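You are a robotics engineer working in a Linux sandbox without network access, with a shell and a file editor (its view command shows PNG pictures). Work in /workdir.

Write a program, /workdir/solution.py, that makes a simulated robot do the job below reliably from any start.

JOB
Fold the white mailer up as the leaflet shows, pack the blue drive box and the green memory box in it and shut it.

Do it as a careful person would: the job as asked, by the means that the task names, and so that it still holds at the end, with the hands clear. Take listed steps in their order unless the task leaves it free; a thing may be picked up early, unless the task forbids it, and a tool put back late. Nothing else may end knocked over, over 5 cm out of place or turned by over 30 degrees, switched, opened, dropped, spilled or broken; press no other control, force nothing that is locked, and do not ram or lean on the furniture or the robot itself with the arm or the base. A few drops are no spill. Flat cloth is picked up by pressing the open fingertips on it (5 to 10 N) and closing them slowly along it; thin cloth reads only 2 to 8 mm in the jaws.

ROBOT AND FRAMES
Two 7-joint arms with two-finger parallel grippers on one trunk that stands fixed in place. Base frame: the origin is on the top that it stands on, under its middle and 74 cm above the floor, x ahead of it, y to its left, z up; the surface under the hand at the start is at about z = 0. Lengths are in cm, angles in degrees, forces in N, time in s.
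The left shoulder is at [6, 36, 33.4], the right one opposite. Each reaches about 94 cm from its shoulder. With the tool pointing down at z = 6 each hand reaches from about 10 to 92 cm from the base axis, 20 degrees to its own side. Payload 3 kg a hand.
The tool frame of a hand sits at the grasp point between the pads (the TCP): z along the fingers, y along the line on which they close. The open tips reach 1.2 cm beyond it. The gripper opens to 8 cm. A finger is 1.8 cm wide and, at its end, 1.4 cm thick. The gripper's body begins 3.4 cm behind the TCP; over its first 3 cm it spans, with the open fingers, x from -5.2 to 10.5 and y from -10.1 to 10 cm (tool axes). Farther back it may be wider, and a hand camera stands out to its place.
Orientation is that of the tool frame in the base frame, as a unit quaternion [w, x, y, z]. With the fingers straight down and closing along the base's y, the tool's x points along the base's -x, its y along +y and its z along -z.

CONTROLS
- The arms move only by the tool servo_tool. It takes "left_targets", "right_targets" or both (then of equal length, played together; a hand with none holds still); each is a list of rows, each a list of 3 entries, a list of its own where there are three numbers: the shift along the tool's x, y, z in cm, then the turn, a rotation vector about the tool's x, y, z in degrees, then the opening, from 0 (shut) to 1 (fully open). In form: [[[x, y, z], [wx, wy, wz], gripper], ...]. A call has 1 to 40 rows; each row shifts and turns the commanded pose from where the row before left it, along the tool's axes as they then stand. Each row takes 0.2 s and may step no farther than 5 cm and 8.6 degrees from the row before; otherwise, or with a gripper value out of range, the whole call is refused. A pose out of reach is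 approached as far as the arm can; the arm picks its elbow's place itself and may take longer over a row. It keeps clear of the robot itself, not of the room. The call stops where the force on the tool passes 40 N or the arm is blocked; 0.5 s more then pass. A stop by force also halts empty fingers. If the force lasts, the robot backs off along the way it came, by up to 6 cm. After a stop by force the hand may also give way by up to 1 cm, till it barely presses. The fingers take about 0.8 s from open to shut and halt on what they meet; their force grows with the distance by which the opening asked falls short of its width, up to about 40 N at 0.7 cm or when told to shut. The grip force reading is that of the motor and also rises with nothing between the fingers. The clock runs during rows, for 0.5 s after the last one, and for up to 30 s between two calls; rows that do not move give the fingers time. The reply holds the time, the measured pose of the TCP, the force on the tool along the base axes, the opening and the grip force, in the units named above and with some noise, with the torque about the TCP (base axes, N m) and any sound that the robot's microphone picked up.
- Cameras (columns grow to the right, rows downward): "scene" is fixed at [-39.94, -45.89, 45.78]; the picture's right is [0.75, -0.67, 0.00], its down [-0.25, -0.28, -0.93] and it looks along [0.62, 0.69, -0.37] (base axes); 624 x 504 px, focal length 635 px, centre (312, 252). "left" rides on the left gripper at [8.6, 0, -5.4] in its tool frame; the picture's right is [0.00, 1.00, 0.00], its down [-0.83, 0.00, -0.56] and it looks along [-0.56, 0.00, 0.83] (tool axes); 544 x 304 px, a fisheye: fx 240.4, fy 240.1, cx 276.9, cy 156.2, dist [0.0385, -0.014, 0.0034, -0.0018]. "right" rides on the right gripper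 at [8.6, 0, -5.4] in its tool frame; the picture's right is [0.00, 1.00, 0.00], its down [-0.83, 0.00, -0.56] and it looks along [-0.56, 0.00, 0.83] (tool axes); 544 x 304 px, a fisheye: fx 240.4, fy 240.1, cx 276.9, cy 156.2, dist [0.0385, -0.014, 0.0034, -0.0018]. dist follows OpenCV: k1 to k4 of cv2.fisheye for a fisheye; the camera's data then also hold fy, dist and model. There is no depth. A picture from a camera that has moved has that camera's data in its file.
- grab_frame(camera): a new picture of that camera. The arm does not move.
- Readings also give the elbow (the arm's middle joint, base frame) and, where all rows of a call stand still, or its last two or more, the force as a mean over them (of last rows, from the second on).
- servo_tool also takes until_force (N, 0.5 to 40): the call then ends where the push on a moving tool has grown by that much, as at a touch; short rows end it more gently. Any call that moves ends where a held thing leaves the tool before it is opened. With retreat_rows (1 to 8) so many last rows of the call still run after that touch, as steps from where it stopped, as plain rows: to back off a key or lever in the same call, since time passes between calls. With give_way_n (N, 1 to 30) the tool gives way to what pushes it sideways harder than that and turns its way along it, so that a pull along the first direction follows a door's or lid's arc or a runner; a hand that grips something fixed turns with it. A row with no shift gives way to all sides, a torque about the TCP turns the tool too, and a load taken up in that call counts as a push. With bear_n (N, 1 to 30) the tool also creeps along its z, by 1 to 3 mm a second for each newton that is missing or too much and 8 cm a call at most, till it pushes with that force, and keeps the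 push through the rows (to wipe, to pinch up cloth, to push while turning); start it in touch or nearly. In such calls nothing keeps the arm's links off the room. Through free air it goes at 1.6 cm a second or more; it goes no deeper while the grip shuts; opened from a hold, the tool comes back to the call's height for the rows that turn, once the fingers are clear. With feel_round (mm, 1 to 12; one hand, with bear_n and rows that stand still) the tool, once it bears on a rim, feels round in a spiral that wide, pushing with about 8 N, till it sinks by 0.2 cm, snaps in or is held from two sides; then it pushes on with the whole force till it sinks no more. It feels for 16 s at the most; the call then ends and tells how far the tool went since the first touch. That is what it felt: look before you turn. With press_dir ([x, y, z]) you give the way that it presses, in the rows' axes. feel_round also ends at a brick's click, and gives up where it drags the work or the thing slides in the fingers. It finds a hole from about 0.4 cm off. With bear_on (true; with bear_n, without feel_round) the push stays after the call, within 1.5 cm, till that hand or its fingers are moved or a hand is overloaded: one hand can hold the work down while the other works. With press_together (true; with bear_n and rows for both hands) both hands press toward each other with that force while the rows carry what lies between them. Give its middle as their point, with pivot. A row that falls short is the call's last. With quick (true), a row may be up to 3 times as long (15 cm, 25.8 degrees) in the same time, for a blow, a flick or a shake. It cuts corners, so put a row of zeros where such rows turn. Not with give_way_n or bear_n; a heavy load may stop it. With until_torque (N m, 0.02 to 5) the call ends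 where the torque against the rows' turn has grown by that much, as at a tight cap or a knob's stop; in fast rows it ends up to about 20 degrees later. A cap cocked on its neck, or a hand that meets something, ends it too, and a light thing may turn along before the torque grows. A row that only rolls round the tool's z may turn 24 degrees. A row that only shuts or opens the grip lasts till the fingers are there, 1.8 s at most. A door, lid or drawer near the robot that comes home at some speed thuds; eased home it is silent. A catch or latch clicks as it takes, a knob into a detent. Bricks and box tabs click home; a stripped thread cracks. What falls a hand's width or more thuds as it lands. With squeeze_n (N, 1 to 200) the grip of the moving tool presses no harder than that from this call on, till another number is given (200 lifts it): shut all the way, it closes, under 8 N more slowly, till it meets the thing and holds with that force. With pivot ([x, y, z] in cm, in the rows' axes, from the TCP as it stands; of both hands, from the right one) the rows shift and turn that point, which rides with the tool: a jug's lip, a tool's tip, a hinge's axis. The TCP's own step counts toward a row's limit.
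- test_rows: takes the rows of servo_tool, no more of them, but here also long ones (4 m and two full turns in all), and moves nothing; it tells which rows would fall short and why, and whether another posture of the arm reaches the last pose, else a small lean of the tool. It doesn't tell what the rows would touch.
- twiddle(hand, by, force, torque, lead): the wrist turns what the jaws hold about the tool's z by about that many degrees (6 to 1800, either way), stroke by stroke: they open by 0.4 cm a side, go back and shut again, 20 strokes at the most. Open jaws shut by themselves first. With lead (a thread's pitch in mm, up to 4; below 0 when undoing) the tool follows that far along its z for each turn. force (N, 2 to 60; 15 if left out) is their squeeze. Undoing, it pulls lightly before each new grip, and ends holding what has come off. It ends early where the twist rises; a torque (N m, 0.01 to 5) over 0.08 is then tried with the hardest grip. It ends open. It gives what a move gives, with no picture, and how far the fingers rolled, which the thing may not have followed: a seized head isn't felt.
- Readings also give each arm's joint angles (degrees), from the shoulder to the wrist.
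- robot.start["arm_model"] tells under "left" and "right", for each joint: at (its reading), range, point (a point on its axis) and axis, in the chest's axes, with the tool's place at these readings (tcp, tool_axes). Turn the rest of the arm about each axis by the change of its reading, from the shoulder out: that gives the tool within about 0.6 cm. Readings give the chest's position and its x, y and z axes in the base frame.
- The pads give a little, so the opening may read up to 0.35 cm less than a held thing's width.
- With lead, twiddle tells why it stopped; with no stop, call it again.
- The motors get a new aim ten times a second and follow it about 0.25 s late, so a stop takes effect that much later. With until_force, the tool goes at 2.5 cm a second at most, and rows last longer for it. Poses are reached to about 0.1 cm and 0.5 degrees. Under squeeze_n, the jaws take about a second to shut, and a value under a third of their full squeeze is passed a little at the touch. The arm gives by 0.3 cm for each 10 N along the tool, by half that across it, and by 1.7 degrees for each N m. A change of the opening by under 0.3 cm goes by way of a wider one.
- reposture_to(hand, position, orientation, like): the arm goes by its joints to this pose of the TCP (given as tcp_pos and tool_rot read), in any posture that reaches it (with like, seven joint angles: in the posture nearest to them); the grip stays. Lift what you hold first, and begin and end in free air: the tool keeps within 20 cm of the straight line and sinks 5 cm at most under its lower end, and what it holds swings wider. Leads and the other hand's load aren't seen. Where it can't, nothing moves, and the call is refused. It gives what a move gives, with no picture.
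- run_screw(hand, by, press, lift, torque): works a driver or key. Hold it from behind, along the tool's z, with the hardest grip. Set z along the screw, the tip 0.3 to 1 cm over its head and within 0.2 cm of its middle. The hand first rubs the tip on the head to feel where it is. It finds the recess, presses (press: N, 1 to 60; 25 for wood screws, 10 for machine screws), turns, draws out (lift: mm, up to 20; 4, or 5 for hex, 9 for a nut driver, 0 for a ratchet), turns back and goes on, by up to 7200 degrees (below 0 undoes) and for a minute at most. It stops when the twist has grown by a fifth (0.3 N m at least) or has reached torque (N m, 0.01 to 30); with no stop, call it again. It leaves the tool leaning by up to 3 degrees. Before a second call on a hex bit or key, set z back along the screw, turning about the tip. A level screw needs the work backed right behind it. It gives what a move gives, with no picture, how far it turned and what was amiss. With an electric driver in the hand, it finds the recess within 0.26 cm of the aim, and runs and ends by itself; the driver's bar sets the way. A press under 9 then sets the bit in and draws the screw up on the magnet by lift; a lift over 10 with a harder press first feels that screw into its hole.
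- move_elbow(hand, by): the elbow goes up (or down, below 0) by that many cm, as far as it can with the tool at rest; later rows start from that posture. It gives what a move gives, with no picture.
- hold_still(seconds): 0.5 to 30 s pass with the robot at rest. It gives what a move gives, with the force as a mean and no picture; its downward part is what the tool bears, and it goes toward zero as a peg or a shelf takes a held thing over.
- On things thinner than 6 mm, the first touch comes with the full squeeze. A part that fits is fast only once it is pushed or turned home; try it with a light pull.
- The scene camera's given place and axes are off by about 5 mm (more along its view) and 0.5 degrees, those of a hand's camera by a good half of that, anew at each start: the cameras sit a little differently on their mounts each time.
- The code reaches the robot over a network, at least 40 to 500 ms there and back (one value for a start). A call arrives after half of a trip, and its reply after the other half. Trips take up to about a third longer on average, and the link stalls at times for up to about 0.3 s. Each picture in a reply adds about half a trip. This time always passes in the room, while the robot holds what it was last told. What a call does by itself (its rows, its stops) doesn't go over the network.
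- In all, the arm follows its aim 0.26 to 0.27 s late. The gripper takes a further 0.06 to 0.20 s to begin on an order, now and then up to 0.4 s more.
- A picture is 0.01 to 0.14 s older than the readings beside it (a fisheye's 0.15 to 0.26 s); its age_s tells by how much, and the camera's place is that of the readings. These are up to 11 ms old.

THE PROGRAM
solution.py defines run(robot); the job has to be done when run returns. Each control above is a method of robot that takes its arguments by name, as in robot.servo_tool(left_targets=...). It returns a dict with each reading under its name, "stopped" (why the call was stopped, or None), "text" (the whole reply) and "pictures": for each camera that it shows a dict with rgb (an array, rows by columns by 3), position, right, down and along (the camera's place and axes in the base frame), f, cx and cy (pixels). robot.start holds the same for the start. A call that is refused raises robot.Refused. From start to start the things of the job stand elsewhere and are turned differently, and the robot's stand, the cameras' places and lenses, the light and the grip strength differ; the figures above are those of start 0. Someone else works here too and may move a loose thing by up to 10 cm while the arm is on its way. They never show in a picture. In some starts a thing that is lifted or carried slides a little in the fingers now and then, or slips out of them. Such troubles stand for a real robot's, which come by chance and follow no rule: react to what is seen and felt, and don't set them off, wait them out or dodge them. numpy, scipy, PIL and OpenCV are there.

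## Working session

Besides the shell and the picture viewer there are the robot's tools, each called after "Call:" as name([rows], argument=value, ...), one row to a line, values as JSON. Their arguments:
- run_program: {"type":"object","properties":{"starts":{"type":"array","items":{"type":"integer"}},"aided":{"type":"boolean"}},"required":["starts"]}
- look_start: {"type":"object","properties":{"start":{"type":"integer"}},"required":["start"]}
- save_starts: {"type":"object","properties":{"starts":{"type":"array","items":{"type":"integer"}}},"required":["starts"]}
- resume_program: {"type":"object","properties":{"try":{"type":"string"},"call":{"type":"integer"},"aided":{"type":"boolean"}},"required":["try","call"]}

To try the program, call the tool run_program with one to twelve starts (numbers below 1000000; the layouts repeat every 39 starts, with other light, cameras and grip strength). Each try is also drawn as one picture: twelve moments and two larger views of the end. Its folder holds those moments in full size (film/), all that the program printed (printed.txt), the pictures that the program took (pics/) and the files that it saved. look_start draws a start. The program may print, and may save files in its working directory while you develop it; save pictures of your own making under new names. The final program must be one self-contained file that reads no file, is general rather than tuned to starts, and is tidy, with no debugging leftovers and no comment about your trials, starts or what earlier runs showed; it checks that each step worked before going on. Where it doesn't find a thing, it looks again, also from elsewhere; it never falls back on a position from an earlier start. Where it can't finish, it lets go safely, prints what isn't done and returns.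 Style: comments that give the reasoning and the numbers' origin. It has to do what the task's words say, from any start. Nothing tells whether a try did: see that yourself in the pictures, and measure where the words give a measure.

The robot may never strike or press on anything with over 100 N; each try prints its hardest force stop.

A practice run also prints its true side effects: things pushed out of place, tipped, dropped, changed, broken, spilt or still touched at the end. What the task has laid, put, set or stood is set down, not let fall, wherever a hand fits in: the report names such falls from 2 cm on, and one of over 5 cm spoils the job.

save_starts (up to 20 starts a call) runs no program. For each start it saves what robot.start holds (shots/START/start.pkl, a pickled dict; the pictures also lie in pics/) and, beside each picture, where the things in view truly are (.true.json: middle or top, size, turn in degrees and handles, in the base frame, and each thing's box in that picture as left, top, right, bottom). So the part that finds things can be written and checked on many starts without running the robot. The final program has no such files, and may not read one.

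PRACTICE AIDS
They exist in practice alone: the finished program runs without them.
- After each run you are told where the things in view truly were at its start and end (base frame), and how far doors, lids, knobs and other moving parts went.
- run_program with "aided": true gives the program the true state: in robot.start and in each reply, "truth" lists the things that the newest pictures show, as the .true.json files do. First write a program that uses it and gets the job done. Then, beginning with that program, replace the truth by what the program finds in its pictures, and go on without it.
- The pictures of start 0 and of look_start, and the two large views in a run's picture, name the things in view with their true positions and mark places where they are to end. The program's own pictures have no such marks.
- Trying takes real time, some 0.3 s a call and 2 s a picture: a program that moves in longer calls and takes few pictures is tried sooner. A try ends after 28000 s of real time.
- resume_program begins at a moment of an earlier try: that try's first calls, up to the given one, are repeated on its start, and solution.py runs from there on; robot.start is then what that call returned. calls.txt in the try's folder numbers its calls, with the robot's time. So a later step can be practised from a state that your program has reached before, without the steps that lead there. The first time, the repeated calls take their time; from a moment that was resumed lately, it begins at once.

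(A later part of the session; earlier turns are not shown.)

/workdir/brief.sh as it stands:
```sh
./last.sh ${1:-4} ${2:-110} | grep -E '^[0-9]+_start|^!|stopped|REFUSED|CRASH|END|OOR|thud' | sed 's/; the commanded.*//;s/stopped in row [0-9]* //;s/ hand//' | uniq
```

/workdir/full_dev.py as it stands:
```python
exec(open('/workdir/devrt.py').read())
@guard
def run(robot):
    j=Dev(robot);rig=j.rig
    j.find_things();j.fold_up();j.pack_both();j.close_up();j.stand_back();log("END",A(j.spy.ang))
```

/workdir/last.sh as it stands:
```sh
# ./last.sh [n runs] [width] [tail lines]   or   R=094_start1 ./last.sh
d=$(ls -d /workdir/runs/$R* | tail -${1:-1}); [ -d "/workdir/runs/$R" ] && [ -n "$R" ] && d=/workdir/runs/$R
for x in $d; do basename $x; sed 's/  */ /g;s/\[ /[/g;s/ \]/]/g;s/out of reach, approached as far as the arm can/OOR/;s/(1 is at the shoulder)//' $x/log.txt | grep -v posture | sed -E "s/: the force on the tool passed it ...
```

Call:
run_program(starts=[1000,1001,1002,1003,1004,1005,1006,1007,1008,1009,1010,1011])

```text
start 1000: the program ran to its end; ended at 928 s after 328 calls; force stops 0; side effects: none; picture: runs/104_start1000/film.png
truly, at the start (base frame, cm): white mailer middle [17.7, 0.1, 0.2], turned 106.0 degrees; blue drive box middle [20.2, -30.4, 0.8], turned 144.0 degrees; white mailer inside top [17.3, 0.0, 0.3], turned 106.0 degrees; green memory box middle [18.2, 26.3, 0.8], turned 159.0 degrees; white mailer left front ear middle [28.5, -8.1, 0.2], turned to -0.0 degrees (shut 90.0, open 0.0); white mailer left inner wall middle [22.6, -17.5, 0.2], turned to 0.0 degrees (shut 90.0, open 0.0); white mailer left wall top middle [21.7, -14.4, 0.2], turned to 0.0 degrees (shut 90.0, open 0.0); white mailer left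 outer wall middle [20.9, -11.2, 0.2], turned to -0.0 degrees (shut 90.0, open 0.0)
truly, at the end (base frame, cm): white mailer middle [27.9, -9.9, 0.2], turned 60.0 degrees; blue drive box middle [27.1, -9.7, 2.7], turned -99.0 degrees; white mailer inside top [27.5, -9.7, 0.3], turned 60.0 degrees; green memory box middle [27.6, -9.7, 1.1], turned 150.0 degrees; white mailer left wall top middle [23.6, -17.3, 6.1], turned to 85.4 degrees (shut 90.0, open 0.0); white mailer left lid wing middle [24.0, -16.5, 3.9], turned to 91.1 degrees (shut 90.0, open 0.0); white mailer left outer wall middle [23.4, -17.6, 3.1], turned to 89.5 degrees (shut 90.0, open 0.0); white mailer left inner wall middle [23.8, -16.9, 3.2], turned to 93.9 degrees (shut 90.0, open 0.0)
truly, parts that move: white mailer left front ear turns from 90 (shut) to 0 (open) degrees: -0 at the start, -0 to 144.7 on the way, 89.4 at the end; white mailer left inner wall turns from 90 (shut) to 0 (open) degrees: 0 at the start, 0 to 106.5 on the way, 93.9 at the end; white mailer left wall top turns from 90 (shut) to 0 (open) degrees: 0 at the start, -0.6 to 86.8 on the way, 85.4 at the end; white mailer left outer wall turns from 90 (shut) to 0 (open) degrees: -0 at the start, -0.1 to 90.5 on the way, 89.5 at the end; white mailer right front ear turns from 90 (shut) to 0 (open) degrees: -0 at the start, -0 to 143.7 on the way, 89.4 at the end; white mailer right wall top turns from 90 (shut) to 0 (open) degrees: 0 at the start, 0 to 90.3 on the way, 89 at the end; white mailer right outer wall turns from 90 (shut) to 0 (open) degrees: -0 at the start, -0 to 90.5 on the way, 89.5 at the end; white mailer right inner wall turns from 90 (shut) to 0 (open) degrees: 0 at the start, 0 to 109 on the way,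 90.3 at the end
Done: find the things
Done: fold the mailer
Done: pack the two boxes
Done: shut the mailer

start 1001: the program ran to its end; ended at 941 s after 355 calls; force stops 1, the hardest at 40 N; side effects: none; picture: runs/104_start1001/film.png
truly, at the start (base frame, cm): white mailer middle [4.0, -18.9, 0.2], turned -77.0 degrees; blue drive box middle [12.4, 17.8, 0.8], turned 46.0 degrees; white mailer inside top [4.4, -18.9, 0.3], turned -77.0 degrees; green memory box middle [21.8, -35.9, 0.8], turned 129.0 degrees; mailer leaflet middle [51.1, -18.3, 13.3], turned -81.0 degrees; mug middle [58.0, -60.0, 4.8], turned -50.0 degrees; white mailer tuck flap middle [27.8, -13.6, 0.2], turned to -0.0 degrees (shut 90.0, open 0.0); insulating tape middle [61.0, -46.0, 1.0], turned -90.0 degrees; white mailer right lid wing middle [22.4, -24.9, 0.2], turned to 0.0 degrees (shut 90.0, open 0.0); white mailer right back ear middle [14.4, -27.7, 0.2], turned to 0.0 degrees (shut 90.0, open 0.0); white mailer right inner wall middle [8.0, -36.8, 0.2], turned to 0.0 degrees (shut 90.0, open 0.0); white mailer left lid wing middle [18.0, -5.7, 0.2], turned to 0.0 degrees (shut 90.0, open 0.0); white mailer lid middle [20.2, -15.3, 0.2], turned to -0.0 degrees (shut 90.0, open 0.0); white mailer right outer wall middle [6.6, -30.5, 0.2], turned to -0.0 degrees (shut 90.0, open 0.0); white mailer back wall middle [12.2, -17.1, 0.2], turned to -0.0 degrees (shut 90.0, open 0.0)
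truly, at the end (base frame, cm): white mailer left wall top middle [26.1, -18.4, 6.1], turned to 89.5 degrees (shut 90.0, open 0.0); white mailer left outer wall middle [26.2, -18.7, 3.1], turned to 89.5 degrees (shut 90.0, open 0.0); white mailer left lid wing middle [25.9, -17.5, 4.0], turned to 92.7 degrees (shut 90.0, open 0.0); white mailer left inner wall middle [26.0, -18.0, 3.2], turned to 89.8 degrees (shut 90.0, open 0.0); mailer leaflet middle [51.1, -18.3, 13.3], turned -81.0 degrees; mug middle [58.0, -60.0, 4.8], turned -50.0 degrees
truly, parts that move: white mailer tuck flap turns from 90 (shut) to 0 (open) degrees: -0 at the start, -0 to 100.4 on the way, 90.7 at the end; white mailer right lid wing turns from 90 (shut) to 0 (open) degrees: 0 at the start, 0 to 162.2 on the way, 92.6 at the end; white mailer right back ear turns from 90 (shut) to 0 (open) degrees: 0 at the start, 0 to 143.1 on the way, 89.5 at the end; white mailer right inner wall turns from 90 (shut) to 0 (open) degrees: 0 at the start, 0 to 102 on the way, 92.7 at the end; white mailer left lid wing turns from 90 (shut) to 0 (open) degrees: 0 at the start, -0.8 to 161.3 on the way, 92.7 at the end; white mailer lid turns from 90 (shut) to 0 (open) degrees: -0 at the start, -2.9 to 88.1 on the way, 88.1 at the end; white mailer right outer wall turns from 90 (shut) to 0 (open) degrees: -0 at the start, -0 to 90.4 on the way, 89.5 at the end; white mailer back wall turns from 90 (shut) to 0 (open) degrees: -0 at the start, -0.1 to 91.3 on the way, 91.2 at the end
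Done: find the things
Done: fold the mailer
Done: pack the two boxes
Done: shut the mailer

start 1002: the program ran to its end; ended at 1210 s after 365 calls; force stops 0; side effects: none; picture: runs/104_start1002/film.png
truly, at the start (base frame, cm): white mailer middle [12.0, -19.3, 0.2], turned -108.0 degrees; blue drive box middle [13.7, 16.4, 0.8], turned -154.0 degrees; white mailer inside top [12.4, -19.4, 0.3], turned -108.0 degrees; green memory box middle [23.8, -55.3, 0.8], turned -173.0 degrees; mailer leaflet middle [51.4, -12.2, 13.3], turned -75.0 degrees; white mailer left lid wing middle [30.8, -15.0, 0.2], turned to 0.0 degrees (shut 90.0, open 0.0)
truly, at the end (base frame, cm): white mailer left wall top middle [26.0, -18.4, 6.1], turned to 88.5 degrees (shut 90.0, open 0.0); white mailer left outer wall middle [26.1, -18.7, 3.1], turned to 89.5 degrees (shut 90.0, open 0.0); white mailer left lid wing middle [25.8, -17.5, 4.0], turned to 92.7 degrees (shut 90.0, open 0.0); white mailer left inner wall middle [25.9, -18.0, 3.2], turned to 90.8 degrees (shut 90.0, open 0.0)
truly, parts that move: white mailer left lid wing turns from 90 (shut) to 0 (open) degrees: 0 at the start, -0.9 to 160.6 on the way, 92.7 at the end; white mailer right lid wing turns from 90 (shut) to 0 (open) degrees: 0 at the start, 0 to 162.8 on the way, 93 at the end; white mailer tuck flap turns from 90 (shut) to 0 (open) degrees: -0 at the start, -0 to 101 on the way, 90.8 at the end; white mailer right back ear turns from 90 (shut) to 0 (open) degrees: 0 at the start, 0 to 145.2 on the way, 89.4 at the end; white mailer lid turns from 90 (shut) to 0 (open) degrees: -0 at the start, -2.5 to 88 on the way, 88 at the end; white mailer back wall turns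 from 90 (shut) to 0 (open) degrees: -0 at the start, -0 to 91.3 on the way, 91.2 at the end; white mailer left inner wall turns from 90 (shut) to 0 (open) degrees: 0 at the start, 0 to 106.5 on the way, 90.8 at the end; white mailer left wall top turns from 90 (shut) to 0 (open) degrees: 0 at the start, -0.6 to 89.5 on the way, 88.5 at the end
Done: find the things
Done: fold the mailer
Done: pack the two boxes
Done: shut the mailer

start 1003: the program ran to its end; ended at 1054 s after 364 calls; force stops 0; side effects: none; picture: runs/104_start1003/film.png
truly, at the start (base frame, cm): white mailer middle [27.9, 5.3, 0.2], turned 53.0 degrees; blue drive box middle [23.3, -32.9, 0.8], turned 100.0 degrees; white mailer inside top [27.6, 5.5, 0.3], turned 53.0 degrees; green memory box middle [29.1, 29.9, 0.8], turned 18.0 degrees; white mailer right inner wall middle [38.9, 19.9, 0.2], turned to 0.0 degrees (shut 90.0, open 0.0); white mailer right wall top middle [36.9, 17.4, 0.2], turned to 0.0 degrees (shut 90.0, open 0.0); white mailer left front ear middle [27.9, -8.3, 0.2], turned to -0.0 degrees (shut 90.0, open 0.0); white mailer front wall middle [34.5, 0.3, 0.2], turned to 0.0 degrees (shut 90.0, open 0.0); white mailer right outer wall middle [35.0, 14.7, 0.2], turned to -0.0 degrees (shut 90.0, open 0.0); white mailer right front ear middle [41.0, 9.0, 0.2], turned to -0.0 degrees (shut 90.0, open 0.0); white mailer right back ear middle [27.8, 18.9, 0.2], turned to 0.0 degrees (shut 90.0, open 0.0); white mailer left outer wall middle [20.8, -4.1, 0.2], turned to -0.0 degrees (shut 90.0, open 0.0); white mailer left wall top middle [18.8, -6.8, 0.2], turned to 0.0 degrees (shut 90.0, open 0.0)
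truly, at the end (base frame, cm): white mailer middle [27.8, -9.9, 0.2], turned 60.0 degrees; blue drive box middle [27.2, -9.7, 2.7], turned -99.0 degrees; white mailer inside top [27.4, -9.7, 0.3], turned 60.0 degrees; green memory box middle [27.1, -9.7, 1.1], turned 151.0 degrees; white mailer left wall top middle [23.5, -17.3, 6.1], turned to 85.8 degrees (shut 90.0, open 0.0); white mailer left outer wall middle [23.4, -17.6, 3.1], turned to 89.5 degrees (shut 90.0, open 0.0); white mailer left inner wall middle [23.7, -17.0, 3.2], turned to 93.5 degrees (shut 90.0, open 0.0); white mailer left lid wing middle [23.4, -16.2, 3.8], turned to 92.0 degrees (shut 90.0, open 0.0)
truly, parts that move: white mailer right inner wall turns from 90 (shut) to 0 (open) degrees: 0 at the start, 0 to 102.1 on the way, 90 at the end; white mailer right wall top turns from 90 (shut) to 0 (open) degrees: 0 at the start, 0 to 91.2 on the way, 89.3 at the end; white mailer left front ear turns from 90 (shut) to 0 (open) degrees: -0 at the start, -0 to 144.8 on the way, 89.4 at the end; white mailer front wall turns from 90 (shut) to 0 (open) degrees: 0 at the start, 0 to 86.8 on the way, 84 at the end; white mailer right outer wall turns from 90 (shut) to 0 (open) degrees: -0 at the start, -0 to 90.5 on the way, 89.5 at the end; white mailer right front ear turns from 90 (shut) to 0 (open) degrees: -0 at the start, -0 to 144.1 on the way, 89.4 at the end; white mailer right back ear turns from 90 (shut) to 0 (open) degrees: 0 at the start, -0.1 to 144 on the way, 89.4 at the end; white mailer left outer wall turns from 90 (shut) to 0 (open) degrees: -0 at the start, -0 to 90.4 on the way, 89.5 at the end
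Done: find the things
Done: fold the mailer
packing the green box: the box is not in the jaws
packing the green box: stopped in row 11 (left hand): the arm was blocked (forearm on something outside); the commanded pose is now the measured one
Done: pack the two boxes
Done: shut the mailer

start 1004: the program ran to its end; ended at 1262 s after 456 calls; force stops 29, the hardest at 40 N; side effects: none; picture: runs/104_start1004/film.png
truly, at the start (base frame, cm): white mailer middle [9.7, -16.1, 0.2], turned -79.0 degrees; blue drive box middle [17.4, 19.1, 0.8], turned -117.0 degrees; white mailer inside top [10.1, -16.1, 0.3], turned -79.0 degrees; green memory box middle [22.6, -54.3, 0.8], turned -19.0 degrees; mailer leaflet middle [58.1, -11.0, 13.3], turned -81.0 degrees; white mailer tuck flap middle [33.6, -11.3, 0.2], turned to -0.0 degrees (shut 90.0, open 0.0)
truly, at the end (base frame, cm): white mailer middle [27.7, -10.0, 0.2], turned 60.0 degrees; blue drive box middle [27.2, -9.3, 2.7], turned 38.0 degrees; white mailer inside top [27.3, -9.8, 0.3], turned 60.0 degrees; green memory box middle [27.1, -9.5, 1.1], turned 149.0 degrees; white mailer left wall top middle [23.4, -17.3, 6.1], turned to 85.4 degrees (shut 90.0, open 0.0); white mailer left outer wall middle [23.2, -17.6, 3.1], turned to 89.5 degrees (shut 90.0, open 0.0); white mailer left lid wing middle [23.5, -16.5, 3.9], turned to 90.3 degrees (shut 90.0, open 0.0); white mailer left inner wall middle [23.6, -17.0, 3.2], turned to 93.9 degrees (shut 90.0, open 0.0)
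truly, parts that move: white mailer tuck flap turns from 90 (shut) to 0 (open) degrees: -0 at the start, -0 to 100.5 on the way, 86.8 at the end; white mailer right inner wall turns from 90 (shut) to 0 (open) degrees: 0 at the start, 0 to 102.7 on the way, 90.1 at the end; white mailer right lid wing turns from 90 (shut) to 0 (open) degrees: 0 at the start, 0 to 160.8 on the way, 92.8 at the end; white mailer right back ear turns from 90 (shut) to 0 (open) degrees: 0 at the start, 0 to 144.1 on the way, 89.4 at the end; white mailer right wall top turns from 90 (shut) to 0 (open) degrees: 0 at the start, 0 to 90.1 on the way, 89.2 at the end; white mailer right outer wall turns from 90 (shut) to 0 (open) degrees: -0 at the start, -0 to 90.4 on the way, 89.5 at the end; white mailer left lid wing turns from 90 (shut) to 0 (open) degrees: 0 at the start, -0.3 to 156.7 on the way, 90.3 at the end; white mailer left inner wall turns from 90 (shut) to 0 (open) degrees: 0 at the start, 0 to 109.1 on the way, 93.9 at the end
Done: find the things
lifting a side: the left hand met nothing where it should
lifting a side: the left hand met nothing where it should
lifting a side: the left hand met nothing where it should
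Done: fold the mailer
Done: pack the two boxes
Done: shut the mailer

start 1005: the program ran to its end; ended at 953 s after 317 calls; force stops 0; side effects: none; picture: runs/104_start1005/film.png
truly, at the start (base frame, cm): white mailer middle [26.7, 14.5, 0.2], turned 89.0 degrees; blue drive box middle [19.4, -21.2, 0.8], turned -73.0 degrees; white mailer inside top [26.3, 14.5, 0.3], turned 89.0 degrees; green memory box middle [33.4, 43.1, 0.8], turned -13.0 degrees; white mailer right inner wall middle [26.9, 32.8, 0.2], turned to 0.0 degrees (shut 90.0, open 0.0); white mailer right wall top middle [26.8, 29.6, 0.2], turned to 0.0 degrees (shut 90.0, open 0.0); white mailer right front ear middle [35.0, 25.3, 0.2], turned to -0.0 degrees (shut 90.0, open 0.0); white mailer right outer wall middle [26.8, 26.3, 0.2], turned to -0.0 degrees (shut 90.0, open 0.0); white mailer left front ear middle [34.8, 3.6, 0.2], turned to -0.0 degrees (shut 90.0, open 0.0); white mailer front wall middle [35.0, 14.4, 0.2], turned to 0.0 degrees (shut 90.0, open 0.0); white mailer right back ear middle [18.6, 25.4, 0.2], turned to 0.0 degrees (shut 90.0, open 0.0); white mailer left outer wall middle [26.6, 2.7, 0.2], turned to -0.0 degrees (shut 90.0, open 0.0); white mailer left wall top middle [26.6, -0.6, 0.2], turned to 0.0 degrees (shut 90.0, open 0.0); white mailer left inner wall middle [26.5, -3.8, 0.2], turned to 0.0 degrees (shut 90.0, open 0.0); white mailer right lid wing middle [10.2, 24.5, 0.2], turned to 0.0 degrees (shut 90.0, open 0.0)
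truly, at the end (base frame, cm): white mailer middle [28.2, -8.8, 0.2], turned 60.0 degrees; blue drive box middle [27.7, -8.1, 2.7], turned 40.0 degrees; white mailer inside top [27.9, -8.6, 0.3], turned 60.0 degrees; green memory box middle [28.0, -8.4, 1.1], turned -29.0 degrees; white mailer left wall top middle [23.9, -16.2, 6.1], turned to 84.7 degrees (shut 90.0, open 0.0); white mailer left lid wing middle [24.4, -15.4, 3.9], turned to 91.0 degrees (shut 90.0, open 0.0); white mailer left outer wall middle [23.8, -16.4, 3.1], turned to 89.5 degrees (shut 90.0, open 0.0); white mailer left inner wall middle [24.1, -15.8, 3.2], turned to 94.5 degrees (shut 90.0, open 0.0)
truly, parts that move: white mailer right inner wall turns from 90 (shut) to 0 (open) degrees: 0 at the start, 0 to 109.4 on the way, 91.2 at the end; white mailer right wall top turns from 90 (shut) to 0 (open) degrees: 0 at the start, 0 to 89.8 on the way, 88.1 at the end; white mailer right front ear turns from 90 (shut) to 0 (open) degrees: -0 at the start, -0 to 144.8 on the way, 89.4 at the end; white mailer right outer wall turns from 90 (shut) to 0 (open) degrees: -0 at the start, -0 to 90.5 on the way, 89.5 at the end; white mailer left front ear turns from 90 (shut) to 0 (open) degrees: -0 at the start, -0 to 145.2 on the way, 89.4 at the end; white mailer front wall turns from 90 (shut) to 0 (open) degrees: 0 at the start, -0.1 to 88.9 on the way, 83.8 at the end; white mailer right back ear turns from 90 (shut) to 0 (open) degrees: 0 at the start, 0 to 143.3 on the way, 89.5 at the end; white mailer left outer wall turns from 90 (shut) to 0 (open) degrees: -0 at the start, -0.1 to 90.5 on the way, 89.5 at the end
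Done: find the things
Done: fold the mailer
Done: pack the two boxes
Done: shut the mailer

start 1006: the program ran to its end; ended at 858 s after 296 calls; force stops 0; side effects: none; picture: runs/104_start1006/film.png
truly, at the start (base frame, cm): white mailer middle [26.5, -0.8, 0.2], turned 92.0 degrees; blue drive box middle [26.0, -40.5, 0.8], turned 26.0 degrees; white mailer inside top [26.1, -0.8, 0.3], turned 92.0 degrees; green memory box middle [12.2, 19.8, 0.8], turned 135.0 degrees; white mailer right front ear middle [34.2, 10.4, 0.2], turned to -0.0 degrees (shut 90.0, open 0.0); white mailer front wall middle [34.8, -0.4, 0.2], turned to 0.0 degrees (shut 90.0, open 0.0); white mailer right wall top middle [25.8, 14.3, 0.2], turned to 0.0 degrees (shut 90.0, open 0.0); white mailer right outer wall middle [26.0, 11.0, 0.2], turned to -0.0 degrees (shut 90.0, open 0.0); white mailer right inner wall middle [25.7, 17.5, 0.2], turned to 0.0 degrees (shut 90.0, open 0.0); white mailer left front ear middle [35.2, -11.3, 0.2], turned to -0.0 degrees (shut 90.0, open 0.0); white mailer left inner wall middle [27.3, -19.1, 0.2], turned to 0.0 degrees (shut 90.0, open 0.0)
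truly, at the end (base frame, cm): white mailer middle [27.9, -9.4, 0.2], turned 61.0 degrees; blue drive box middle [27.2, -9.3, 2.7], turned -101.0 degrees; white mailer inside top [27.5, -9.2, 0.3], turned 61.0 degrees; green memory box middle [27.7, -9.2, 1.1], turned -30.0 degrees; white mailer left wall top middle [23.7, -16.8, 6.1], turned to 84.8 degrees (shut 90.0, open 0.0); white mailer left outer wall middle [23.5, -17.1, 3.1], turned to 89.5 degrees (shut 90.0, open 0.0); white mailer left lid wing middle [24.0, -16.1, 3.7], turned to 88.9 degrees (shut 90.0, open 0.0); white mailer left inner wall middle [23.9, -16.5, 3.2], turned to 94.5 degrees (shut 90.0, open 0.0)
truly, parts that move: white mailer right front ear turns from 90 (shut) to 0 (open) degrees: -0 at the start, -0 to 143 on the way, 89.4 at the end; white mailer front wall turns from 90 (shut) to 0 (open) degrees: 0 at the start, -0.1 to 88 on the way, 84 at the end; white mailer right wall top turns from 90 (shut) to 0 (open) degrees: 0 at the start, 0 to 93.1 on the way, 89.8 at the end; white mailer right outer wall turns from 90 (shut) to 0 (open) degrees: -0 at the start, -0 to 90.4 on the way, 89.5 at the end; white mailer right inner wall turns from 90 (shut) to 0 (open) degrees: 0 at the start, -1.1 to 102.3 on the way, 89.5 at the end; white mailer left front ear turns from 90 (shut) to 0 (open) degrees: -0 at the start, -0 to 143.9 on the way, 89.4 at the end; white mailer left inner wall turns from 90 (shut) to 0 (open) degrees: 0 at the start, 0 to 107 on the way, 94.5 at the end; white mailer right back ear turns from 90 (shut) to 0 (open) degrees: 0 at the start, 0 to 142.9 on the way, 89.5 at the end
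Done: find the things
Done: fold the mailer
Done: pack the two boxes
Done: shut the mailer

start 1007: the program ran to its end; ended at 260 s after 159 calls; force stops 25, the hardest at 40 N; side effects: none; picture: runs/104_start1007/film.png
truly, at the start (base frame, cm): white mailer middle [19.7, 4.5, 0.2], turned 102.0 degrees; blue drive box middle [15.4, -24.5, 0.8], turned 125.0 degrees; white mailer inside top [19.4, 4.4, 0.3], turned 102.0 degrees; green memory box middle [0.0, 22.0, 0.8], turned -47.0 degrees; white mailer left front ear middle [30.0, -4.5, 0.2], turned to -0.0 degrees (shut 90.0, open 0.0); white mailer left inner wall middle [23.5, -13.4, 0.2], turned to 0.0 degrees (shut 90.0, open 0.0)
truly, at the end (base frame, cm): white mailer middle [30.2, -1.1, 0.2], turned 99.0 degrees; blue drive box middle [15.4, -24.5, 0.8], turned 125.0 degrees; white mailer inside top [29.8, -1.2, 0.3], turned 99.0 degrees; green memory box middle [0.0, 22.0, 0.8], turned -47.0 degrees; white mailer left inner wall middle [33.2, -19.2, 0.2], turned to 0.0 degrees (shut 90.0, open 0.0)
truly, parts that move: white mailer left front ear turns from 90 (shut) to 0 (open) degrees: -0 at the start, -0 to -0 on the way, -0 at the end; white mailer left inner wall turns from 90 (shut) to 0 (open) degrees: 0 at the start, 0 to 0 on the way, 0 at the end; white mailer right outer wall turns from 90 (shut) to 0 (open) degrees: -0 at the start, -0 to -0 on the way, -0 at the end; white mailer right wall top turns from 90 (shut) to 0 (open) degrees: 0 at the start, 0 to 0 on the way, 0 at the end; white mailer right front ear turns from 90 (shut) to 0 (open) degrees: -0 at the start, -0 to -0 on the way, 0 at the end; white mailer right inner wall turns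 from 90 (shut) to 0 (open) degrees: 0 at the start, 0 to 0 on the way, 0 at the end; white mailer right back ear turns from 90 (shut) to 0 (open) degrees: 0 at the start, 0 to 0 on the way, 0 at the end; white mailer front wall turns from 90 (shut) to 0 (open) degrees: 0 at the start, 0 to 0 on the way, 0 at the end
Done: find the things
setting the green box aside: stopped in row 3 (left hand): the force on the tool passed its limit at 40 N (the readings are from after the stop); the commanded pose is now the measured one
setting the green box aside: stopped in row 4 (left hand): the force on the tool passed its limit at 40 N (the readings are from after the stop); the commanded pose is now the measured one
setting the green box aside: stopped in row 4 (left hand): the force on the tool passed its limit at 40 N (the readings are from after the stop); the commanded pose is now the measured one
setting the green box aside: stopped in row 3 (left hand): the force on the tool passed its limit at 40 N (the readings are from after the stop); the commanded pose is now the measured one
setting the green box aside: stopped in row 4 (left hand): the force on the tool passed its limit at 40 N (the readings are from after the stop); the commanded pose is now the measured one
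setting the green box aside: stopped in row 4 (left hand): the force on the tool passed its limit at 40 N (the readings are from after the stop); the commanded pose is now the measured one
Gave up on setting the green box aside.  Not done: fold the mailer, pack the two boxes, shut the mailer.

start 1008: the program ran to its end; ended at 1098 s after 331 calls; force stops 0; side effects: none; picture: runs/104_start1008/film.png
truly, at the start (base frame, cm): white mailer middle [20.1, 21.7, 0.2], turned 70.0 degrees; blue drive box middle [15.2, -12.5, 0.8], turned -164.0 degrees; white mailer inside top [19.7, 21.8, 0.3], turned 70.0 degrees; green memory box middle [24.4, 50.9, 0.8], turned -91.0 degrees; white mailer front wall middle [27.9, 18.9, 0.2], turned to 0.0 degrees (shut 90.0, open 0.0); white mailer left front ear middle [24.1, 8.7, 0.2], turned to -0.0 degrees (shut 90.0, open 0.0); white mailer right front ear middle [31.5, 29.1, 0.2], turned to -0.0 degrees (shut 90.0, open 0.0)
truly, at the end (base frame, cm): white mailer middle [28.0, -9.7, 0.2], turned 61.0 degrees; blue drive box middle [27.7, -9.1, 2.7], turned -140.0 degrees; white mailer inside top [27.6, -9.5, 0.3], turned 61.0 degrees; green memory box middle [28.0, -9.7, 1.1], turned -29.0 degrees; white mailer left wall top middle [23.8, -17.1, 6.1], turned to 86.0 degrees (shut 90.0, open 0.0); white mailer left front ear middle [26.7, -18.7, 3.2], turned to 89.4 degrees (shut 90.0, open 0.0); white mailer left lid wing middle [24.2, -16.4, 3.9], turned to 90.7 degrees (shut 90.0, open 0.0); white mailer left outer wall middle [23.6, -17.4, 3.1], turned to 89.5 degrees (shut 90.0, open 0.0); white mailer left inner wall middle [24.0, -16.8, 3.2], turned to 93.3 degrees (shut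 90.0, open 0.0)
truly, parts that move: white mailer front wall turns from 90 (shut) to 0 (open) degrees: 0 at the start, -0.1 to 86.2 on the way, 84 at the end; white mailer left front ear turns from 90 (shut) to 0 (open) degrees: -0 at the start, -0 to 144 on the way, 89.4 at the end; white mailer right front ear turns from 90 (shut) to 0 (open) degrees: -0 at the start, -0 to 144.1 on the way, 89.4 at the end; white mailer right inner wall turns from 90 (shut) to 0 (open) degrees: 0 at the start, 0 to 107.8 on the way, 90 at the end; white mailer right wall top turns from 90 (shut) to 0 (open) degrees: 0 at the start, 0 to 92.2 on the way, 89.3 at the end; white mailer right outer wall turns from 90 (shut) to 0 (open) degrees: -0 at the start, -0 to 90.5 on the way, 89.5 at the end; white mailer right back ear turns from 90 (shut) to 0 (open) degrees: 0 at the start, 0 to 142.8 on the way, 89.5 at the end; white mailer left outer wall turns from 90 (shut) to 0 (open) degrees: -0 at the start, -0.1 to 90.5 on the way, 89.5 at the end
Done: find the things
Done: fold the mailer
Done: pack the two boxes
Done: shut the mailer

start 1009: the program ran to its end; ended at 905 s after 316 calls; force stops 2, the hardest at 40 N; side effects: none; picture: runs/104_start1009/film.png
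truly, at the start (base frame, cm): white mailer middle [33.5, 14.9, 0.2], turned 94.0 degrees; blue drive box middle [19.7, -19.3, 0.8], turned -175.0 degrees; white mailer inside top [33.1, 14.9, 0.3], turned 94.0 degrees; green memory box middle [30.6, 44.5, 0.8], turned 71.0 degrees; white mailer left front ear middle [42.5, 4.7, 0.2], turned to -0.0 degrees (shut 90.0, open 0.0); white mailer front wall middle [41.8, 15.5, 0.2], turned to 0.0 degrees (shut 90.0, open 0.0); white mailer left outer wall middle [34.4, 3.1, 0.2], turned to -0.0 degrees (shut 90.0, open 0.0); white mailer left wall top middle [34.6, -0.2, 0.2], turned to 0.0 degrees (shut 90.0, open 0.0); white mailer left inner wall middle [34.9, -3.4, 0.2], turned to 0.0 degrees (shut 90.0, open 0.0); white mailer right front ear middle [40.8, 26.4, 0.2], turned to -0.0 degrees (shut 90.0, open 0.0); white mailer left back ear middle [26.1, 3.4, 0.2], turned to 0.0 degrees (shut 90.0, open 0.0); white mailer right outer wall middle [32.5, 26.6, 0.2], turned to -0.0 degrees (shut 90.0, open 0.0); white mailer back wall middle [25.1, 14.2, 0.2], turned to -0.0 degrees (shut 90.0, open 0.0); white mailer right wall top middle [32.3, 29.9, 0.2], turned to 0.0 degrees (shut 90.0, open 0.0); white mailer right inner wall middle [32.0, 33.1, 0.2], turned to 0.0 degrees (shut 90.0, open 0.0); white mailer right back ear middle [24.4, 25.1, 0.2], turned to 0.0 degrees (shut 90.0, open 0.0)
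truly, at the end (base frame, cm): white mailer middle [28.1, -9.7, 0.2], turned 61.0 degrees; blue drive box middle [27.7, -9.0, 2.7], turned 39.0 degrees; white mailer inside top [27.8, -9.5, 0.3], turned 61.0 degrees; green memory box middle [27.9, -9.6, 1.1], turned -29.0 degrees; white mailer left wall top middle [23.9, -17.1, 6.1], turned to 85.7 degrees (shut 90.0, open 0.0); white mailer left outer wall middle [23.8, -17.4, 3.1], turned to 89.5 degrees (shut 90.0, open 0.0); white mailer left lid wing middle [24.4, -16.3, 3.8], turned to 93.4 degrees (shut 90.0, open 0.0); white mailer left inner wall middle [24.1, -16.8, 3.2], turned to 93.6 degrees (shut 90.0, open 0.0)
truly, parts that move: white mailer left front ear turns from 90 (shut) to 0 (open) degrees: -0 at the start, -0 to 143.4 on the way, 89.4 at the end; white mailer front wall turns from 90 (shut) to 0 (open) degrees: 0 at the start, -0.1 to 88.5 on the way, 83.9 at the end; white mailer left outer wall turns from 90 (shut) to 0 (open) degrees: -0 at the start, -0 to 90.5 on the way, 89.5 at the end; white mailer left wall top turns from 90 (shut) to 0 (open) degrees: 0 at the start, -0.7 to 87.7 on the way, 85.7 at the end; white mailer left inner wall turns from 90 (shut) to 0 (open) degrees: 0 at the start, 0 to 102.5 on the way, 93.6 at the end; white mailer right front ear turns from 90 (shut) to 0 (open) degrees: -0 at the start, -0 to 142.5 on the way, 89.4 at the end; white mailer left back ear turns from 90 (shut) to 0 (open) degrees: 0 at the start, 0 to 142.5 on the way, 89.5 at the end; white mailer right outer wall turns from 90 (shut) to 0 (open) degrees: -0 at the start, -0 to 90.5 on the way, 89.5 at the end
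Done: find the things
Done: fold the mailer
Done: pack the two boxes
Done: shut the mailer

start 1010: the program ran to its end; ended at 1144 s after 391 calls; force stops 0; side effects: none; picture: runs/104_start1010/film.png
truly, at the start (base frame, cm): white mailer middle [9.6, -17.6, 0.2], turned -77.0 degrees; blue drive box middle [22.2, 11.6, 0.8], turned -131.0 degrees; white mailer inside top [10.0, -17.5, 0.3], turned -77.0 degrees; green memory box middle [27.1, -41.7, 0.8], turned 152.0 degrees; mailer leaflet middle [53.3, -13.8, 13.3], turned -104.0 degrees; white mailer tuck flap middle [33.3, -12.0, 0.2], turned to -0.0 degrees (shut 90.0, open 0.0); white mailer lid middle [25.7, -13.8, 0.2], turned to -0.0 degrees (shut 90.0, open 0.0); white mailer left lid wing middle [23.5, -4.2, 0.2], turned to 0.0 degrees (shut 90.0, open 0.0); white mailer right lid wing middle [28.1, -23.4, 0.2], turned to 0.0 degrees (shut 90.0, open 0.0)
truly, at the end (base frame, cm): white mailer middle [28.0, -9.4, 0.2], turned 61.0 degrees; blue drive box middle [27.3, -8.9, 2.7], turned 38.0 degrees; white mailer inside top [27.6, -9.3, 0.3], turned 61.0 degrees; green memory box middle [27.9, -9.5, 1.1], turned -29.0 degrees; white mailer left wall top middle [23.9, -16.9, 6.1], turned to 85.2 degrees (shut 90.0, open 0.0); white mailer left lid wing middle [24.3, -16.2, 3.9], turned to 89.1 degrees (shut 90.0, open 0.0); white mailer left outer wall middle [23.7, -17.2, 3.1], turned to 89.5 degrees (shut 90.0, open 0.0); white mailer left inner wall middle [24.0, -16.6, 3.2], turned to 94.1 degrees (shut 90.0, open 0.0)
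truly, parts that move: white mailer tuck flap turns from 90 (shut) to 0 (open) degrees: -0 at the start, -0 to 100.9 on the way, 90.2 at the end; white mailer lid turns from 90 (shut) to 0 (open) degrees: -0 at the start, -2.5 to 88.8 on the way, 88.7 at the end; white mailer left lid wing turns from 90 (shut) to 0 (open) degrees: 0 at the start, -0.9 to 155.2 on the way, 89.1 at the end; white mailer right lid wing turns from 90 (shut) to 0 (open) degrees: 0 at the start, 0 to 163.5 on the way, 94.1 at the end; white mailer right inner wall turns from 90 (shut) to 0 (open) degrees: 0 at the start, 0 to 101.2 on the way, 90.5 at the end; white mailer right back ear turns from 90 (shut) to 0 (open) degrees: 0 at the start, 0 to 143.4 on the way, 89.5 at the end; white mailer right wall top turns from 90 (shut) to 0 (open) degrees: 0 at the start, 0 to 89.9 on the way, 88.8 at the end; white mailer right outer wall turns from 90 (shut) to 0 (open) degrees: -0 at the start, -0 to 90.4 on the way, 89.5 at the end
Done: find the things
setting the blue box aside: the box is not in the jaws
Done: fold the mailer
Done: pack the two boxes
Done: shut the mailer

start 1011: the program ran to its end; ended at 940 s after 325 calls; force stops 0; side effects: none; picture: runs/104_start1011/film.png
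truly, at the start (base frame, cm): white mailer middle [23.2, -10.6, 0.2], turned 78.0 degrees; blue drive box middle [28.5, -40.4, 0.8], turned -138.0 degrees; white mailer inside top [22.8, -10.5, 0.3], turned 78.0 degrees; green memory box middle [19.2, 21.4, 0.8], turned -157.0 degrees; white mailer left front ear middle [29.0, -22.9, 0.2], turned to -0.0 degrees (shut 90.0, open 0.0); white mailer left inner wall middle [19.5, -28.6, 0.2], turned to 0.0 degrees (shut 90.0, open 0.0); white mailer left wall top middle [20.1, -25.4, 0.2], turned to 0.0 degrees (shut 90.0, open 0.0); white mailer left outer wall middle [20.8, -22.2, 0.2], turned to -0.0 degrees (shut 90.0, open 0.0); white mailer right front ear middle [33.4, -1.7, 0.2], turned to -0.0 degrees (shut 90.0, open 0.0)
truly, at the end (base frame, cm): white mailer middle [27.5, -9.8, 0.2], turned 60.0 degrees; blue drive box middle [26.8, -9.6, 2.7], turned -101.0 degrees; white mailer inside top [27.2, -9.6, 0.3], turned 60.0 degrees; green memory box middle [26.9, -9.5, 1.1], turned -30.0 degrees; white mailer left wall top middle [23.3, -17.2, 6.1], turned to 85.3 degrees (shut 90.0, open 0.0); white mailer left lid wing middle [23.7, -16.4, 3.9], turned to 91.5 degrees (shut 90.0, open 0.0); white mailer left outer wall middle [23.1, -17.5, 3.1], turned to 89.5 degrees (shut 90.0, open 0.0); white mailer left inner wall middle [23.5, -16.9, 3.2], turned to 94.0 degrees (shut 90.0, open 0.0)
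truly, parts that move: white mailer left front ear turns from 90 (shut) to 0 (open) degrees: -0 at the start, -0 to 142.8 on the way, 89.4 at the end; white mailer left inner wall turns from 90 (shut) to 0 (open) degrees: 0 at the start, 0 to 109.2 on the way, 94 at the end; white mailer left wall top turns from 90 (shut) to 0 (open) degrees: 0 at the start, -0.6 to 89.7 on the way, 85.3 at the end; white mailer left outer wall turns from 90 (shut) to 0 (open) degrees: -0 at the start, -0 to 90.3 on the way, 89.5 at the end; white mailer right front ear turns from 90 (shut) to 0 (open) degrees: -0 at the start, -0 to 143.5 on the way, 89.4 at the end; white mailer right inner wall turns from 90 (shut) to 0 (open) degrees: 0 at the start, 0 to 102.5 on the way, 89.9 at the end; white mailer right wall top turns from 90 (shut) to 0 (open) degrees: 0 at the start, 0 to 89.5 on the way, 89.4 at the end; white mailer right back ear turns from 90 (shut) to 0 (open) degrees: 0 at the start, 0 to 143.1 on the way, 89.5 at the end
Done: find the things
Done: fold the mailer
Done: pack the two boxes
Done: shut the mailer
```

```bash
cd /workdir && for d in runs/104_*; do echo $d $(grep -v '^Done' $d/printed.txt | cut -c1-100; grep -c '^Done' $d/printed.txt); done
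```

```text
runs/104_start1000 4
runs/104_start1001 4
runs/104_start1002 4
runs/104_start1003 packing the green box: the box is not in the jaws packing the green box: stopped in row 11 (left hand): the arm was blocked (forearm on something outs 4
runs/104_start1004 lifting a side: the left hand met nothing where it should lifting a side: the left hand met nothing where it should lifting a side: the left hand met nothing where it should 4
runs/104_start1005 4
runs/104_start1006 4
runs/104_start1007 setting the green box aside: stopped in row 3 (left hand): the force on the tool passed its limit at setting the green box aside: stopped in row 4 (left hand): the force on the tool passed its limit at setting the green box aside: stopped in row 4 (left hand): the force on the tool passed its limit at setting the green box aside: stopped in row 3 (left hand): the force on the tool passed its limit at setting the green box aside: stopped in row 4 (left hand): the force on the tool passed its limit at setting the green box aside: stopped in row 4 (left hand): the force on the tool passed its limit at Gave up on setting the green box aside. Not done: fold the mailer, pack the two boxes, shut the mai 1
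runs/104_start1008 4
runs/104_start1009 4
runs/104_start1010 setting the blue box aside: the box is not in the jaws 4
runs/104_start1011 4
```

```bash
cd /workdir && cp final.py good1.py && cp full_dev.py solution.py && head -c 600 runs/104_start1003/calls.txt; grep -n -i "block\|stop" runs/104_start1003/calls.txt | head; ls runs/104_start1003/pics | tail -22 | tr '\n' ' '
```

```text
1 1.2 s servo_tool
2 2.5 s servo_tool
3 4.3 s reposture_to
4 6.2 s reposture_to
5 6.4 s grab_frame
6 8.6 s reposture_to
7 8.7 s grab_frame
8 10.0 s reposture_to
9 11.9 s reposture_to
10 12.0 s grab_frame
11 14.9 s reposture_to
12 15.0 s grab_frame
13 17.2 s reposture_to
14 17.3 s grab_frame
15 19.0 s reposture_to
16 20.3 s reposture_to
17 20.5 s grab_frame
18 23.9 s reposture_to
19 24.1 s grab_frame
20 27.3 s reposture_to
21 29.5 s reposture_to
22 31.9 s reposture_to
23 35.8 s servo_tool
24 36.8 s servo_tool
25 43.7 s servo_tool
26 46.9 s reposture_to
27 48.9 s reposture_to
28 51.7 s reposture319_left.json 319_left.png 325_right.json 325_right.png 333_right.json 333_right.png 336_right.json 336_right.png 345_right.json 345_right.png 352_left.json 352_left.png 367_right.json 367_right.png 376_left.json 376_left.png 390_left.json 390_left.png 402_right.json 402_right.png 417_right.json 417_right.png 
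```

Call:
run_program(starts=[1003,1004,1007], aided=true)

```text
start 1003: the program ran to its end; ended at 974 s after 349 calls; force stops 0; side effects: none; picture: runs/105_start1003/film.png
truly, at the start (base frame, cm): white mailer middle [27.9, 5.3, 0.2], turned 53.0 degrees; blue drive box middle [23.3, -32.9, 0.8], turned 100.0 degrees; white mailer inside top [27.6, 5.5, 0.3], turned 53.0 degrees; green memory box middle [29.1, 29.9, 0.8], turned 18.0 degrees; white mailer right inner wall middle [38.9, 19.9, 0.2], turned to 0.0 degrees (shut 90.0, open 0.0); white mailer right wall top middle [36.9, 17.4, 0.2], turned to 0.0 degrees (shut 90.0, open 0.0); white mailer left front ear middle [27.9, -8.3, 0.2], turned to -0.0 degrees (shut 90.0, open 0.0); white mailer front wall middle [34.5, 0.3, 0.2], turned to 0.0 degrees (shut 90.0, open 0.0); white mailer right outer wall middle [35.0, 14.7, 0.2], turned to -0.0 degrees (shut 90.0, open 0.0); white mailer right front ear middle [41.0, 9.0, 0.2], turned to -0.0 degrees (shut 90.0, open 0.0); white mailer right back ear middle [27.8, 18.9, 0.2], turned to 0.0 degrees (shut 90.0, open 0.0); white mailer left outer wall middle [20.8, -4.1, 0.2], turned to -0.0 degrees (shut 90.0, open 0.0); white mailer left wall top middle [18.8, -6.8, 0.2], turned to 0.0 degrees (shut 90.0, open 0.0)
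truly, at the end (base frame, cm): white mailer middle [24.2, -10.0, 0.2], turned 102.0 degrees; white mailer left wall top middle [26.0, -18.3, 6.1], turned to 88.8 degrees (shut 90.0, open 0.0); white mailer left outer wall middle [26.0, -18.6, 3.1], turned to 89.5 degrees (shut 90.0, open 0.0); white mailer left lid wing middle [25.8, -17.4, 3.9], turned to 92.1 degrees (shut 90.0, open 0.0); white mailer left inner wall middle [25.9, -17.9, 3.2], turned to 90.5 degrees (shut 90.0, open 0.0)
truly, parts that move: white mailer right inner wall turns from 90 (shut) to 0 (open) degrees: 0 at the start, 0 to 102.3 on the way, 90.9 at the end; white mailer right wall top turns from 90 (shut) to 0 (open) degrees: 0 at the start, 0 to 89.6 on the way, 88.4 at the end; white mailer left front ear turns from 90 (shut) to 0 (open) degrees: -0 at the start, -0 to 143.7 on the way, 89.4 at the end; white mailer front wall turns from 90 (shut) to 0 (open) degrees: 0 at the start, -0.2 to 87.1 on the way, 84 at the end; white mailer right outer wall turns from 90 (shut) to 0 (open) degrees: -0 at the start, -0 to 90.4 on the way, 89.5 at the end; white mailer right front ear turns from 90 (shut) to 0 (open) degrees: -0 at the start, -0 to 140.4 on the way, 89.4 at the end; white mailer right back ear turns from 90 (shut) to 0 (open) degrees: 0 at the start, 0 to 142.7 on the way, 89.5 at the end; white mailer left outer wall turns from 90 (shut) to 0 (open) degrees: -0 at the start, -0 to 90.4 on the way, 89.5 at the end

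start 1004: the program ran to its end; ended at 1123 s after 382 calls; force stops 8, the hardest at 40 N; side effects: none; picture: runs/105_start1004/film.png
truly, at the start (base frame, cm): white mailer middle [9.7, -16.1, 0.2], turned -79.0 degrees; blue drive box middle [17.4, 19.1, 0.8], turned -117.0 degrees; white mailer inside top [10.1, -16.1, 0.3], turned -79.0 degrees; green memory box middle [22.6, -54.3, 0.8], turned -19.0 degrees; mailer leaflet middle [58.1, -11.0, 13.3], turned -81.0 degrees; white mailer tuck flap middle [33.6, -11.3, 0.2], turned to -0.0 degrees (shut 90.0, open 0.0)
truly, at the end (base frame, cm): white mailer middle [27.7, -10.2, 0.2], turned 60.0 degrees; blue drive box middle [27.2, -9.6, 2.7], turned -141.0 degrees; white mailer inside top [27.4, -10.0, 0.3], turned 60.0 degrees; green memory box middle [27.2, -9.9, 1.1], turned 150.0 degrees; white mailer left wall top middle [23.4, -17.5, 6.1], turned to 84.2 degrees (shut 90.0, open 0.0); white mailer left lid wing middle [23.9, -16.9, 3.9], turned to 89.0 degrees (shut 90.0, open 0.0); white mailer left outer wall middle [23.3, -17.8, 3.1], turned to 89.5 degrees (shut 90.0, open 0.0); white mailer left inner wall middle [23.6, -17.2, 3.2], turned to 95.1 degrees (shut 90.0, open 0.0)
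truly, parts that move: white mailer tuck flap turns from 90 (shut) to 0 (open) degrees: -0 at the start, -0 to 101.6 on the way, 90 at the end; white mailer right inner wall turns from 90 (shut) to 0 (open) degrees: 0 at the start, 0 to 109.2 on the way, 91 at the end; white mailer right lid wing turns from 90 (shut) to 0 (open) degrees: 0 at the start, 0 to 158 on the way, 90.3 at the end; white mailer right back ear turns from 90 (shut) to 0 (open) degrees: 0 at the start, 0 to 144.4 on the way, 89.5 at the end; white mailer right wall top turns from 90 (shut) to 0 (open) degrees: 0 at the start, 0 to 89.4 on the way, 88.3 at the end; white mailer right outer wall turns from 90 (shut) to 0 (open) degrees: -0 at the start, -0 to 90.5 on the way, 89.5 at the end; white mailer left lid wing turns from 90 (shut) to 0 (open) degrees: 0 at the start, -0.3 to 154.4 on the way, 89 at the end; white mailer left inner wall turns from 90 (shut) to 0 (open) degrees: 0 at the start, 0 to 107.9 on the way, 95.1 at the end

start 1007: the program ran to its end; ended at 267 s after 170 calls; force stops 30, the hardest at 40 N; side effects: none; picture: runs/105_start1007/film.png
truly, at the start (base frame, cm): white mailer middle [19.7, 4.5, 0.2], turned 102.0 degrees; blue drive box middle [15.4, -24.5, 0.8], turned 125.0 degrees; white mailer inside top [19.4, 4.4, 0.3], turned 102.0 degrees; green memory box middle [0.0, 22.0, 0.8], turned -47.0 degrees; white mailer left front ear middle [30.0, -4.5, 0.2], turned to -0.0 degrees (shut 90.0, open 0.0); white mailer left inner wall middle [23.5, -13.4, 0.2], turned to 0.0 degrees (shut 90.0, open 0.0)
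truly, at the end (base frame, cm): white mailer middle [30.3, -1.1, 0.2], turned 100.0 degrees; blue drive box middle [15.4, -24.5, 0.8], turned 125.0 degrees; white mailer inside top [29.9, -1.2, 0.3], turned 100.0 degrees; green memory box middle [-0.1, 22.0, 0.8], turned -47.0 degrees; white mailer right back ear middle [20.4, 8.2, 0.2], turned to 0.0 degrees (shut 90.0, open 0.0); white mailer right lid wing middle [12.3, 5.8, 0.2], turned to -0.0 degrees (shut 90.0, open 0.0); white mailer back wall middle [22.0, -2.5, 0.2], turned to 0.0 degrees (shut 90.0, open 0.0); white mailer lid middle [14.0, -3.9, 0.2], turned to -0.1 degrees (shut 90.0, open 0.0); white mailer right outer wall middle [28.3, 10.5, 0.2], turned to -0.0 degrees (shut 90.0, open 0.0); white mailer right wall top middle [27.7, 13.8, 0.2], turned to 0.0 degrees (shut 90.0, open 0.0); white mailer tuck flap middle [6.3, -5.2, 0.2], turned to 0.1 degrees (shut 90.0, open 0.0); white mailer right inner wall middle [27.2, 16.9, 0.2], turned to -0.0 degrees (shut 90.0, open 0.0); white mailer left lid wing middle [15.6, -13.6, 0.2], turned to 0.0 degrees (shut 90.0, open 0.0); white mailer left back ear middle [24.0, -13.2, 0.2], turned to 0.0 degrees (shut 90.0, open 0.0); white mailer right front ear middle [36.5, 11.0, 0.2], turned to 0.0 degrees (shut 90.0, open 0.0); white mailer front wall middle [38.5, 0.3, 0.2], turned to 0.0 degrees (shut 90.0, open 0.0)
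truly, parts that move: white mailer left front ear turns from 90 (shut) to 0 (open) degrees: -0 at the start, -0 to -0 on the way, -0 at the end; white mailer left inner wall turns from 90 (shut) to 0 (open) degrees: 0 at the start, 0 to 0 on the way, 0 at the end; white mailer right outer wall turns from 90 (shut) to 0 (open) degrees: -0 at the start, -0 to -0 on the way, -0 at the end; white mailer right wall top turns from 90 (shut) to 0 (open) degrees: 0 at the start, 0 to 0 on the way, 0 at the end; white mailer right front ear turns from 90 (shut) to 0 (open) degrees: -0 at the start, -0 to -0 on the way, 0 at the end; white mailer right inner wall turns from 90 (shut) to 0 (open) degrees: 0 at the start, 0 to 0 on the way, -0 at the end; white mailer right back ear turns from 90 (shut) to 0 (open) degrees: 0 at the start, 0 to 0 on the way, 0 at the end; white mailer front wall turns from 90 (shut) to 0 (open) degrees: 0 at the start, 0 to 0 on the way, 0 at the end
```

```bash
cd /workdir && ./brief.sh 3
```

```text
105_start1003
! again 313 folding the tuck flap
END ri91 rt88 F84 ro90 lo90 lt89 rw90 L89 B91 T90 lw92 li90
105_start1004
 218>> (left) at 40 N
 220>> (left) at 40 N
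 222>> (left) at 40 N
 225>> (left) at 40 N
 227>> (left) at 40 N
 229>> (left) at 40 N
 231>> (left) at 40 N
! 234 lifting a side: the left met nothing where it should
! again 242 lifting a side
 247>> (left) at 40 N
END T90 ri91 rw90 rt88 ro90 lw89 li95 lt84 lo90 L89 B91 F84
105_start1007
 36>> (left) at 40 N
 42>> (left) at 40 N
 44>> (left) at 40 N
 46>> (left) at 40 N
! 46 setting the green box aside: (left) at 40 N (the
 56>> (left) at 40 N
 63>> (left) at 40 N
 65>> (left) at 40 N
 67>> (left) at 40 N
! 67 setting the green box aside: (left) at 40 N (the
 77>> (left) at 40 N
 79>> (left) at 40 N
 81>> (left) at 40 N
! 81 setting the green box aside: (left) at 40 N (the
 91>> (left) at 40 N
 98>> (left) at 40 N
 100>> (left) at 40 N
 102>> (left) at 40 N
! 102 setting the green box aside: (left) at 40 N (the
 112>> (left) at 40 N
 114>> (left) at 40 N
 116>> (left) at 40 N
! 116 setting the green box aside: (left) at 40 N (the
 126>> (left) at 40 N
 132>> (left) at 40 N
 134>> (left) at 40 N
 136>> (left) at 40 N
! 136 setting the green box aside: (left) at 40 N (the
 146>> (left) at 40 N
 151>> (left) at 40 N
 154>> (left) at 40 N
 156>> (left) at 40 N
 159>> (left) at 40 N
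 161>> (left) at 40 N
 163>> (left) at 40 N
 165>> (left) at 40 N
! 165 setting the green box aside: (left) at 40 N (the
CRASH Unfinished('setting the green box aside') [('run', 5), ('fold_up', 164), ('clear_zone', 56), ('attempt',
```

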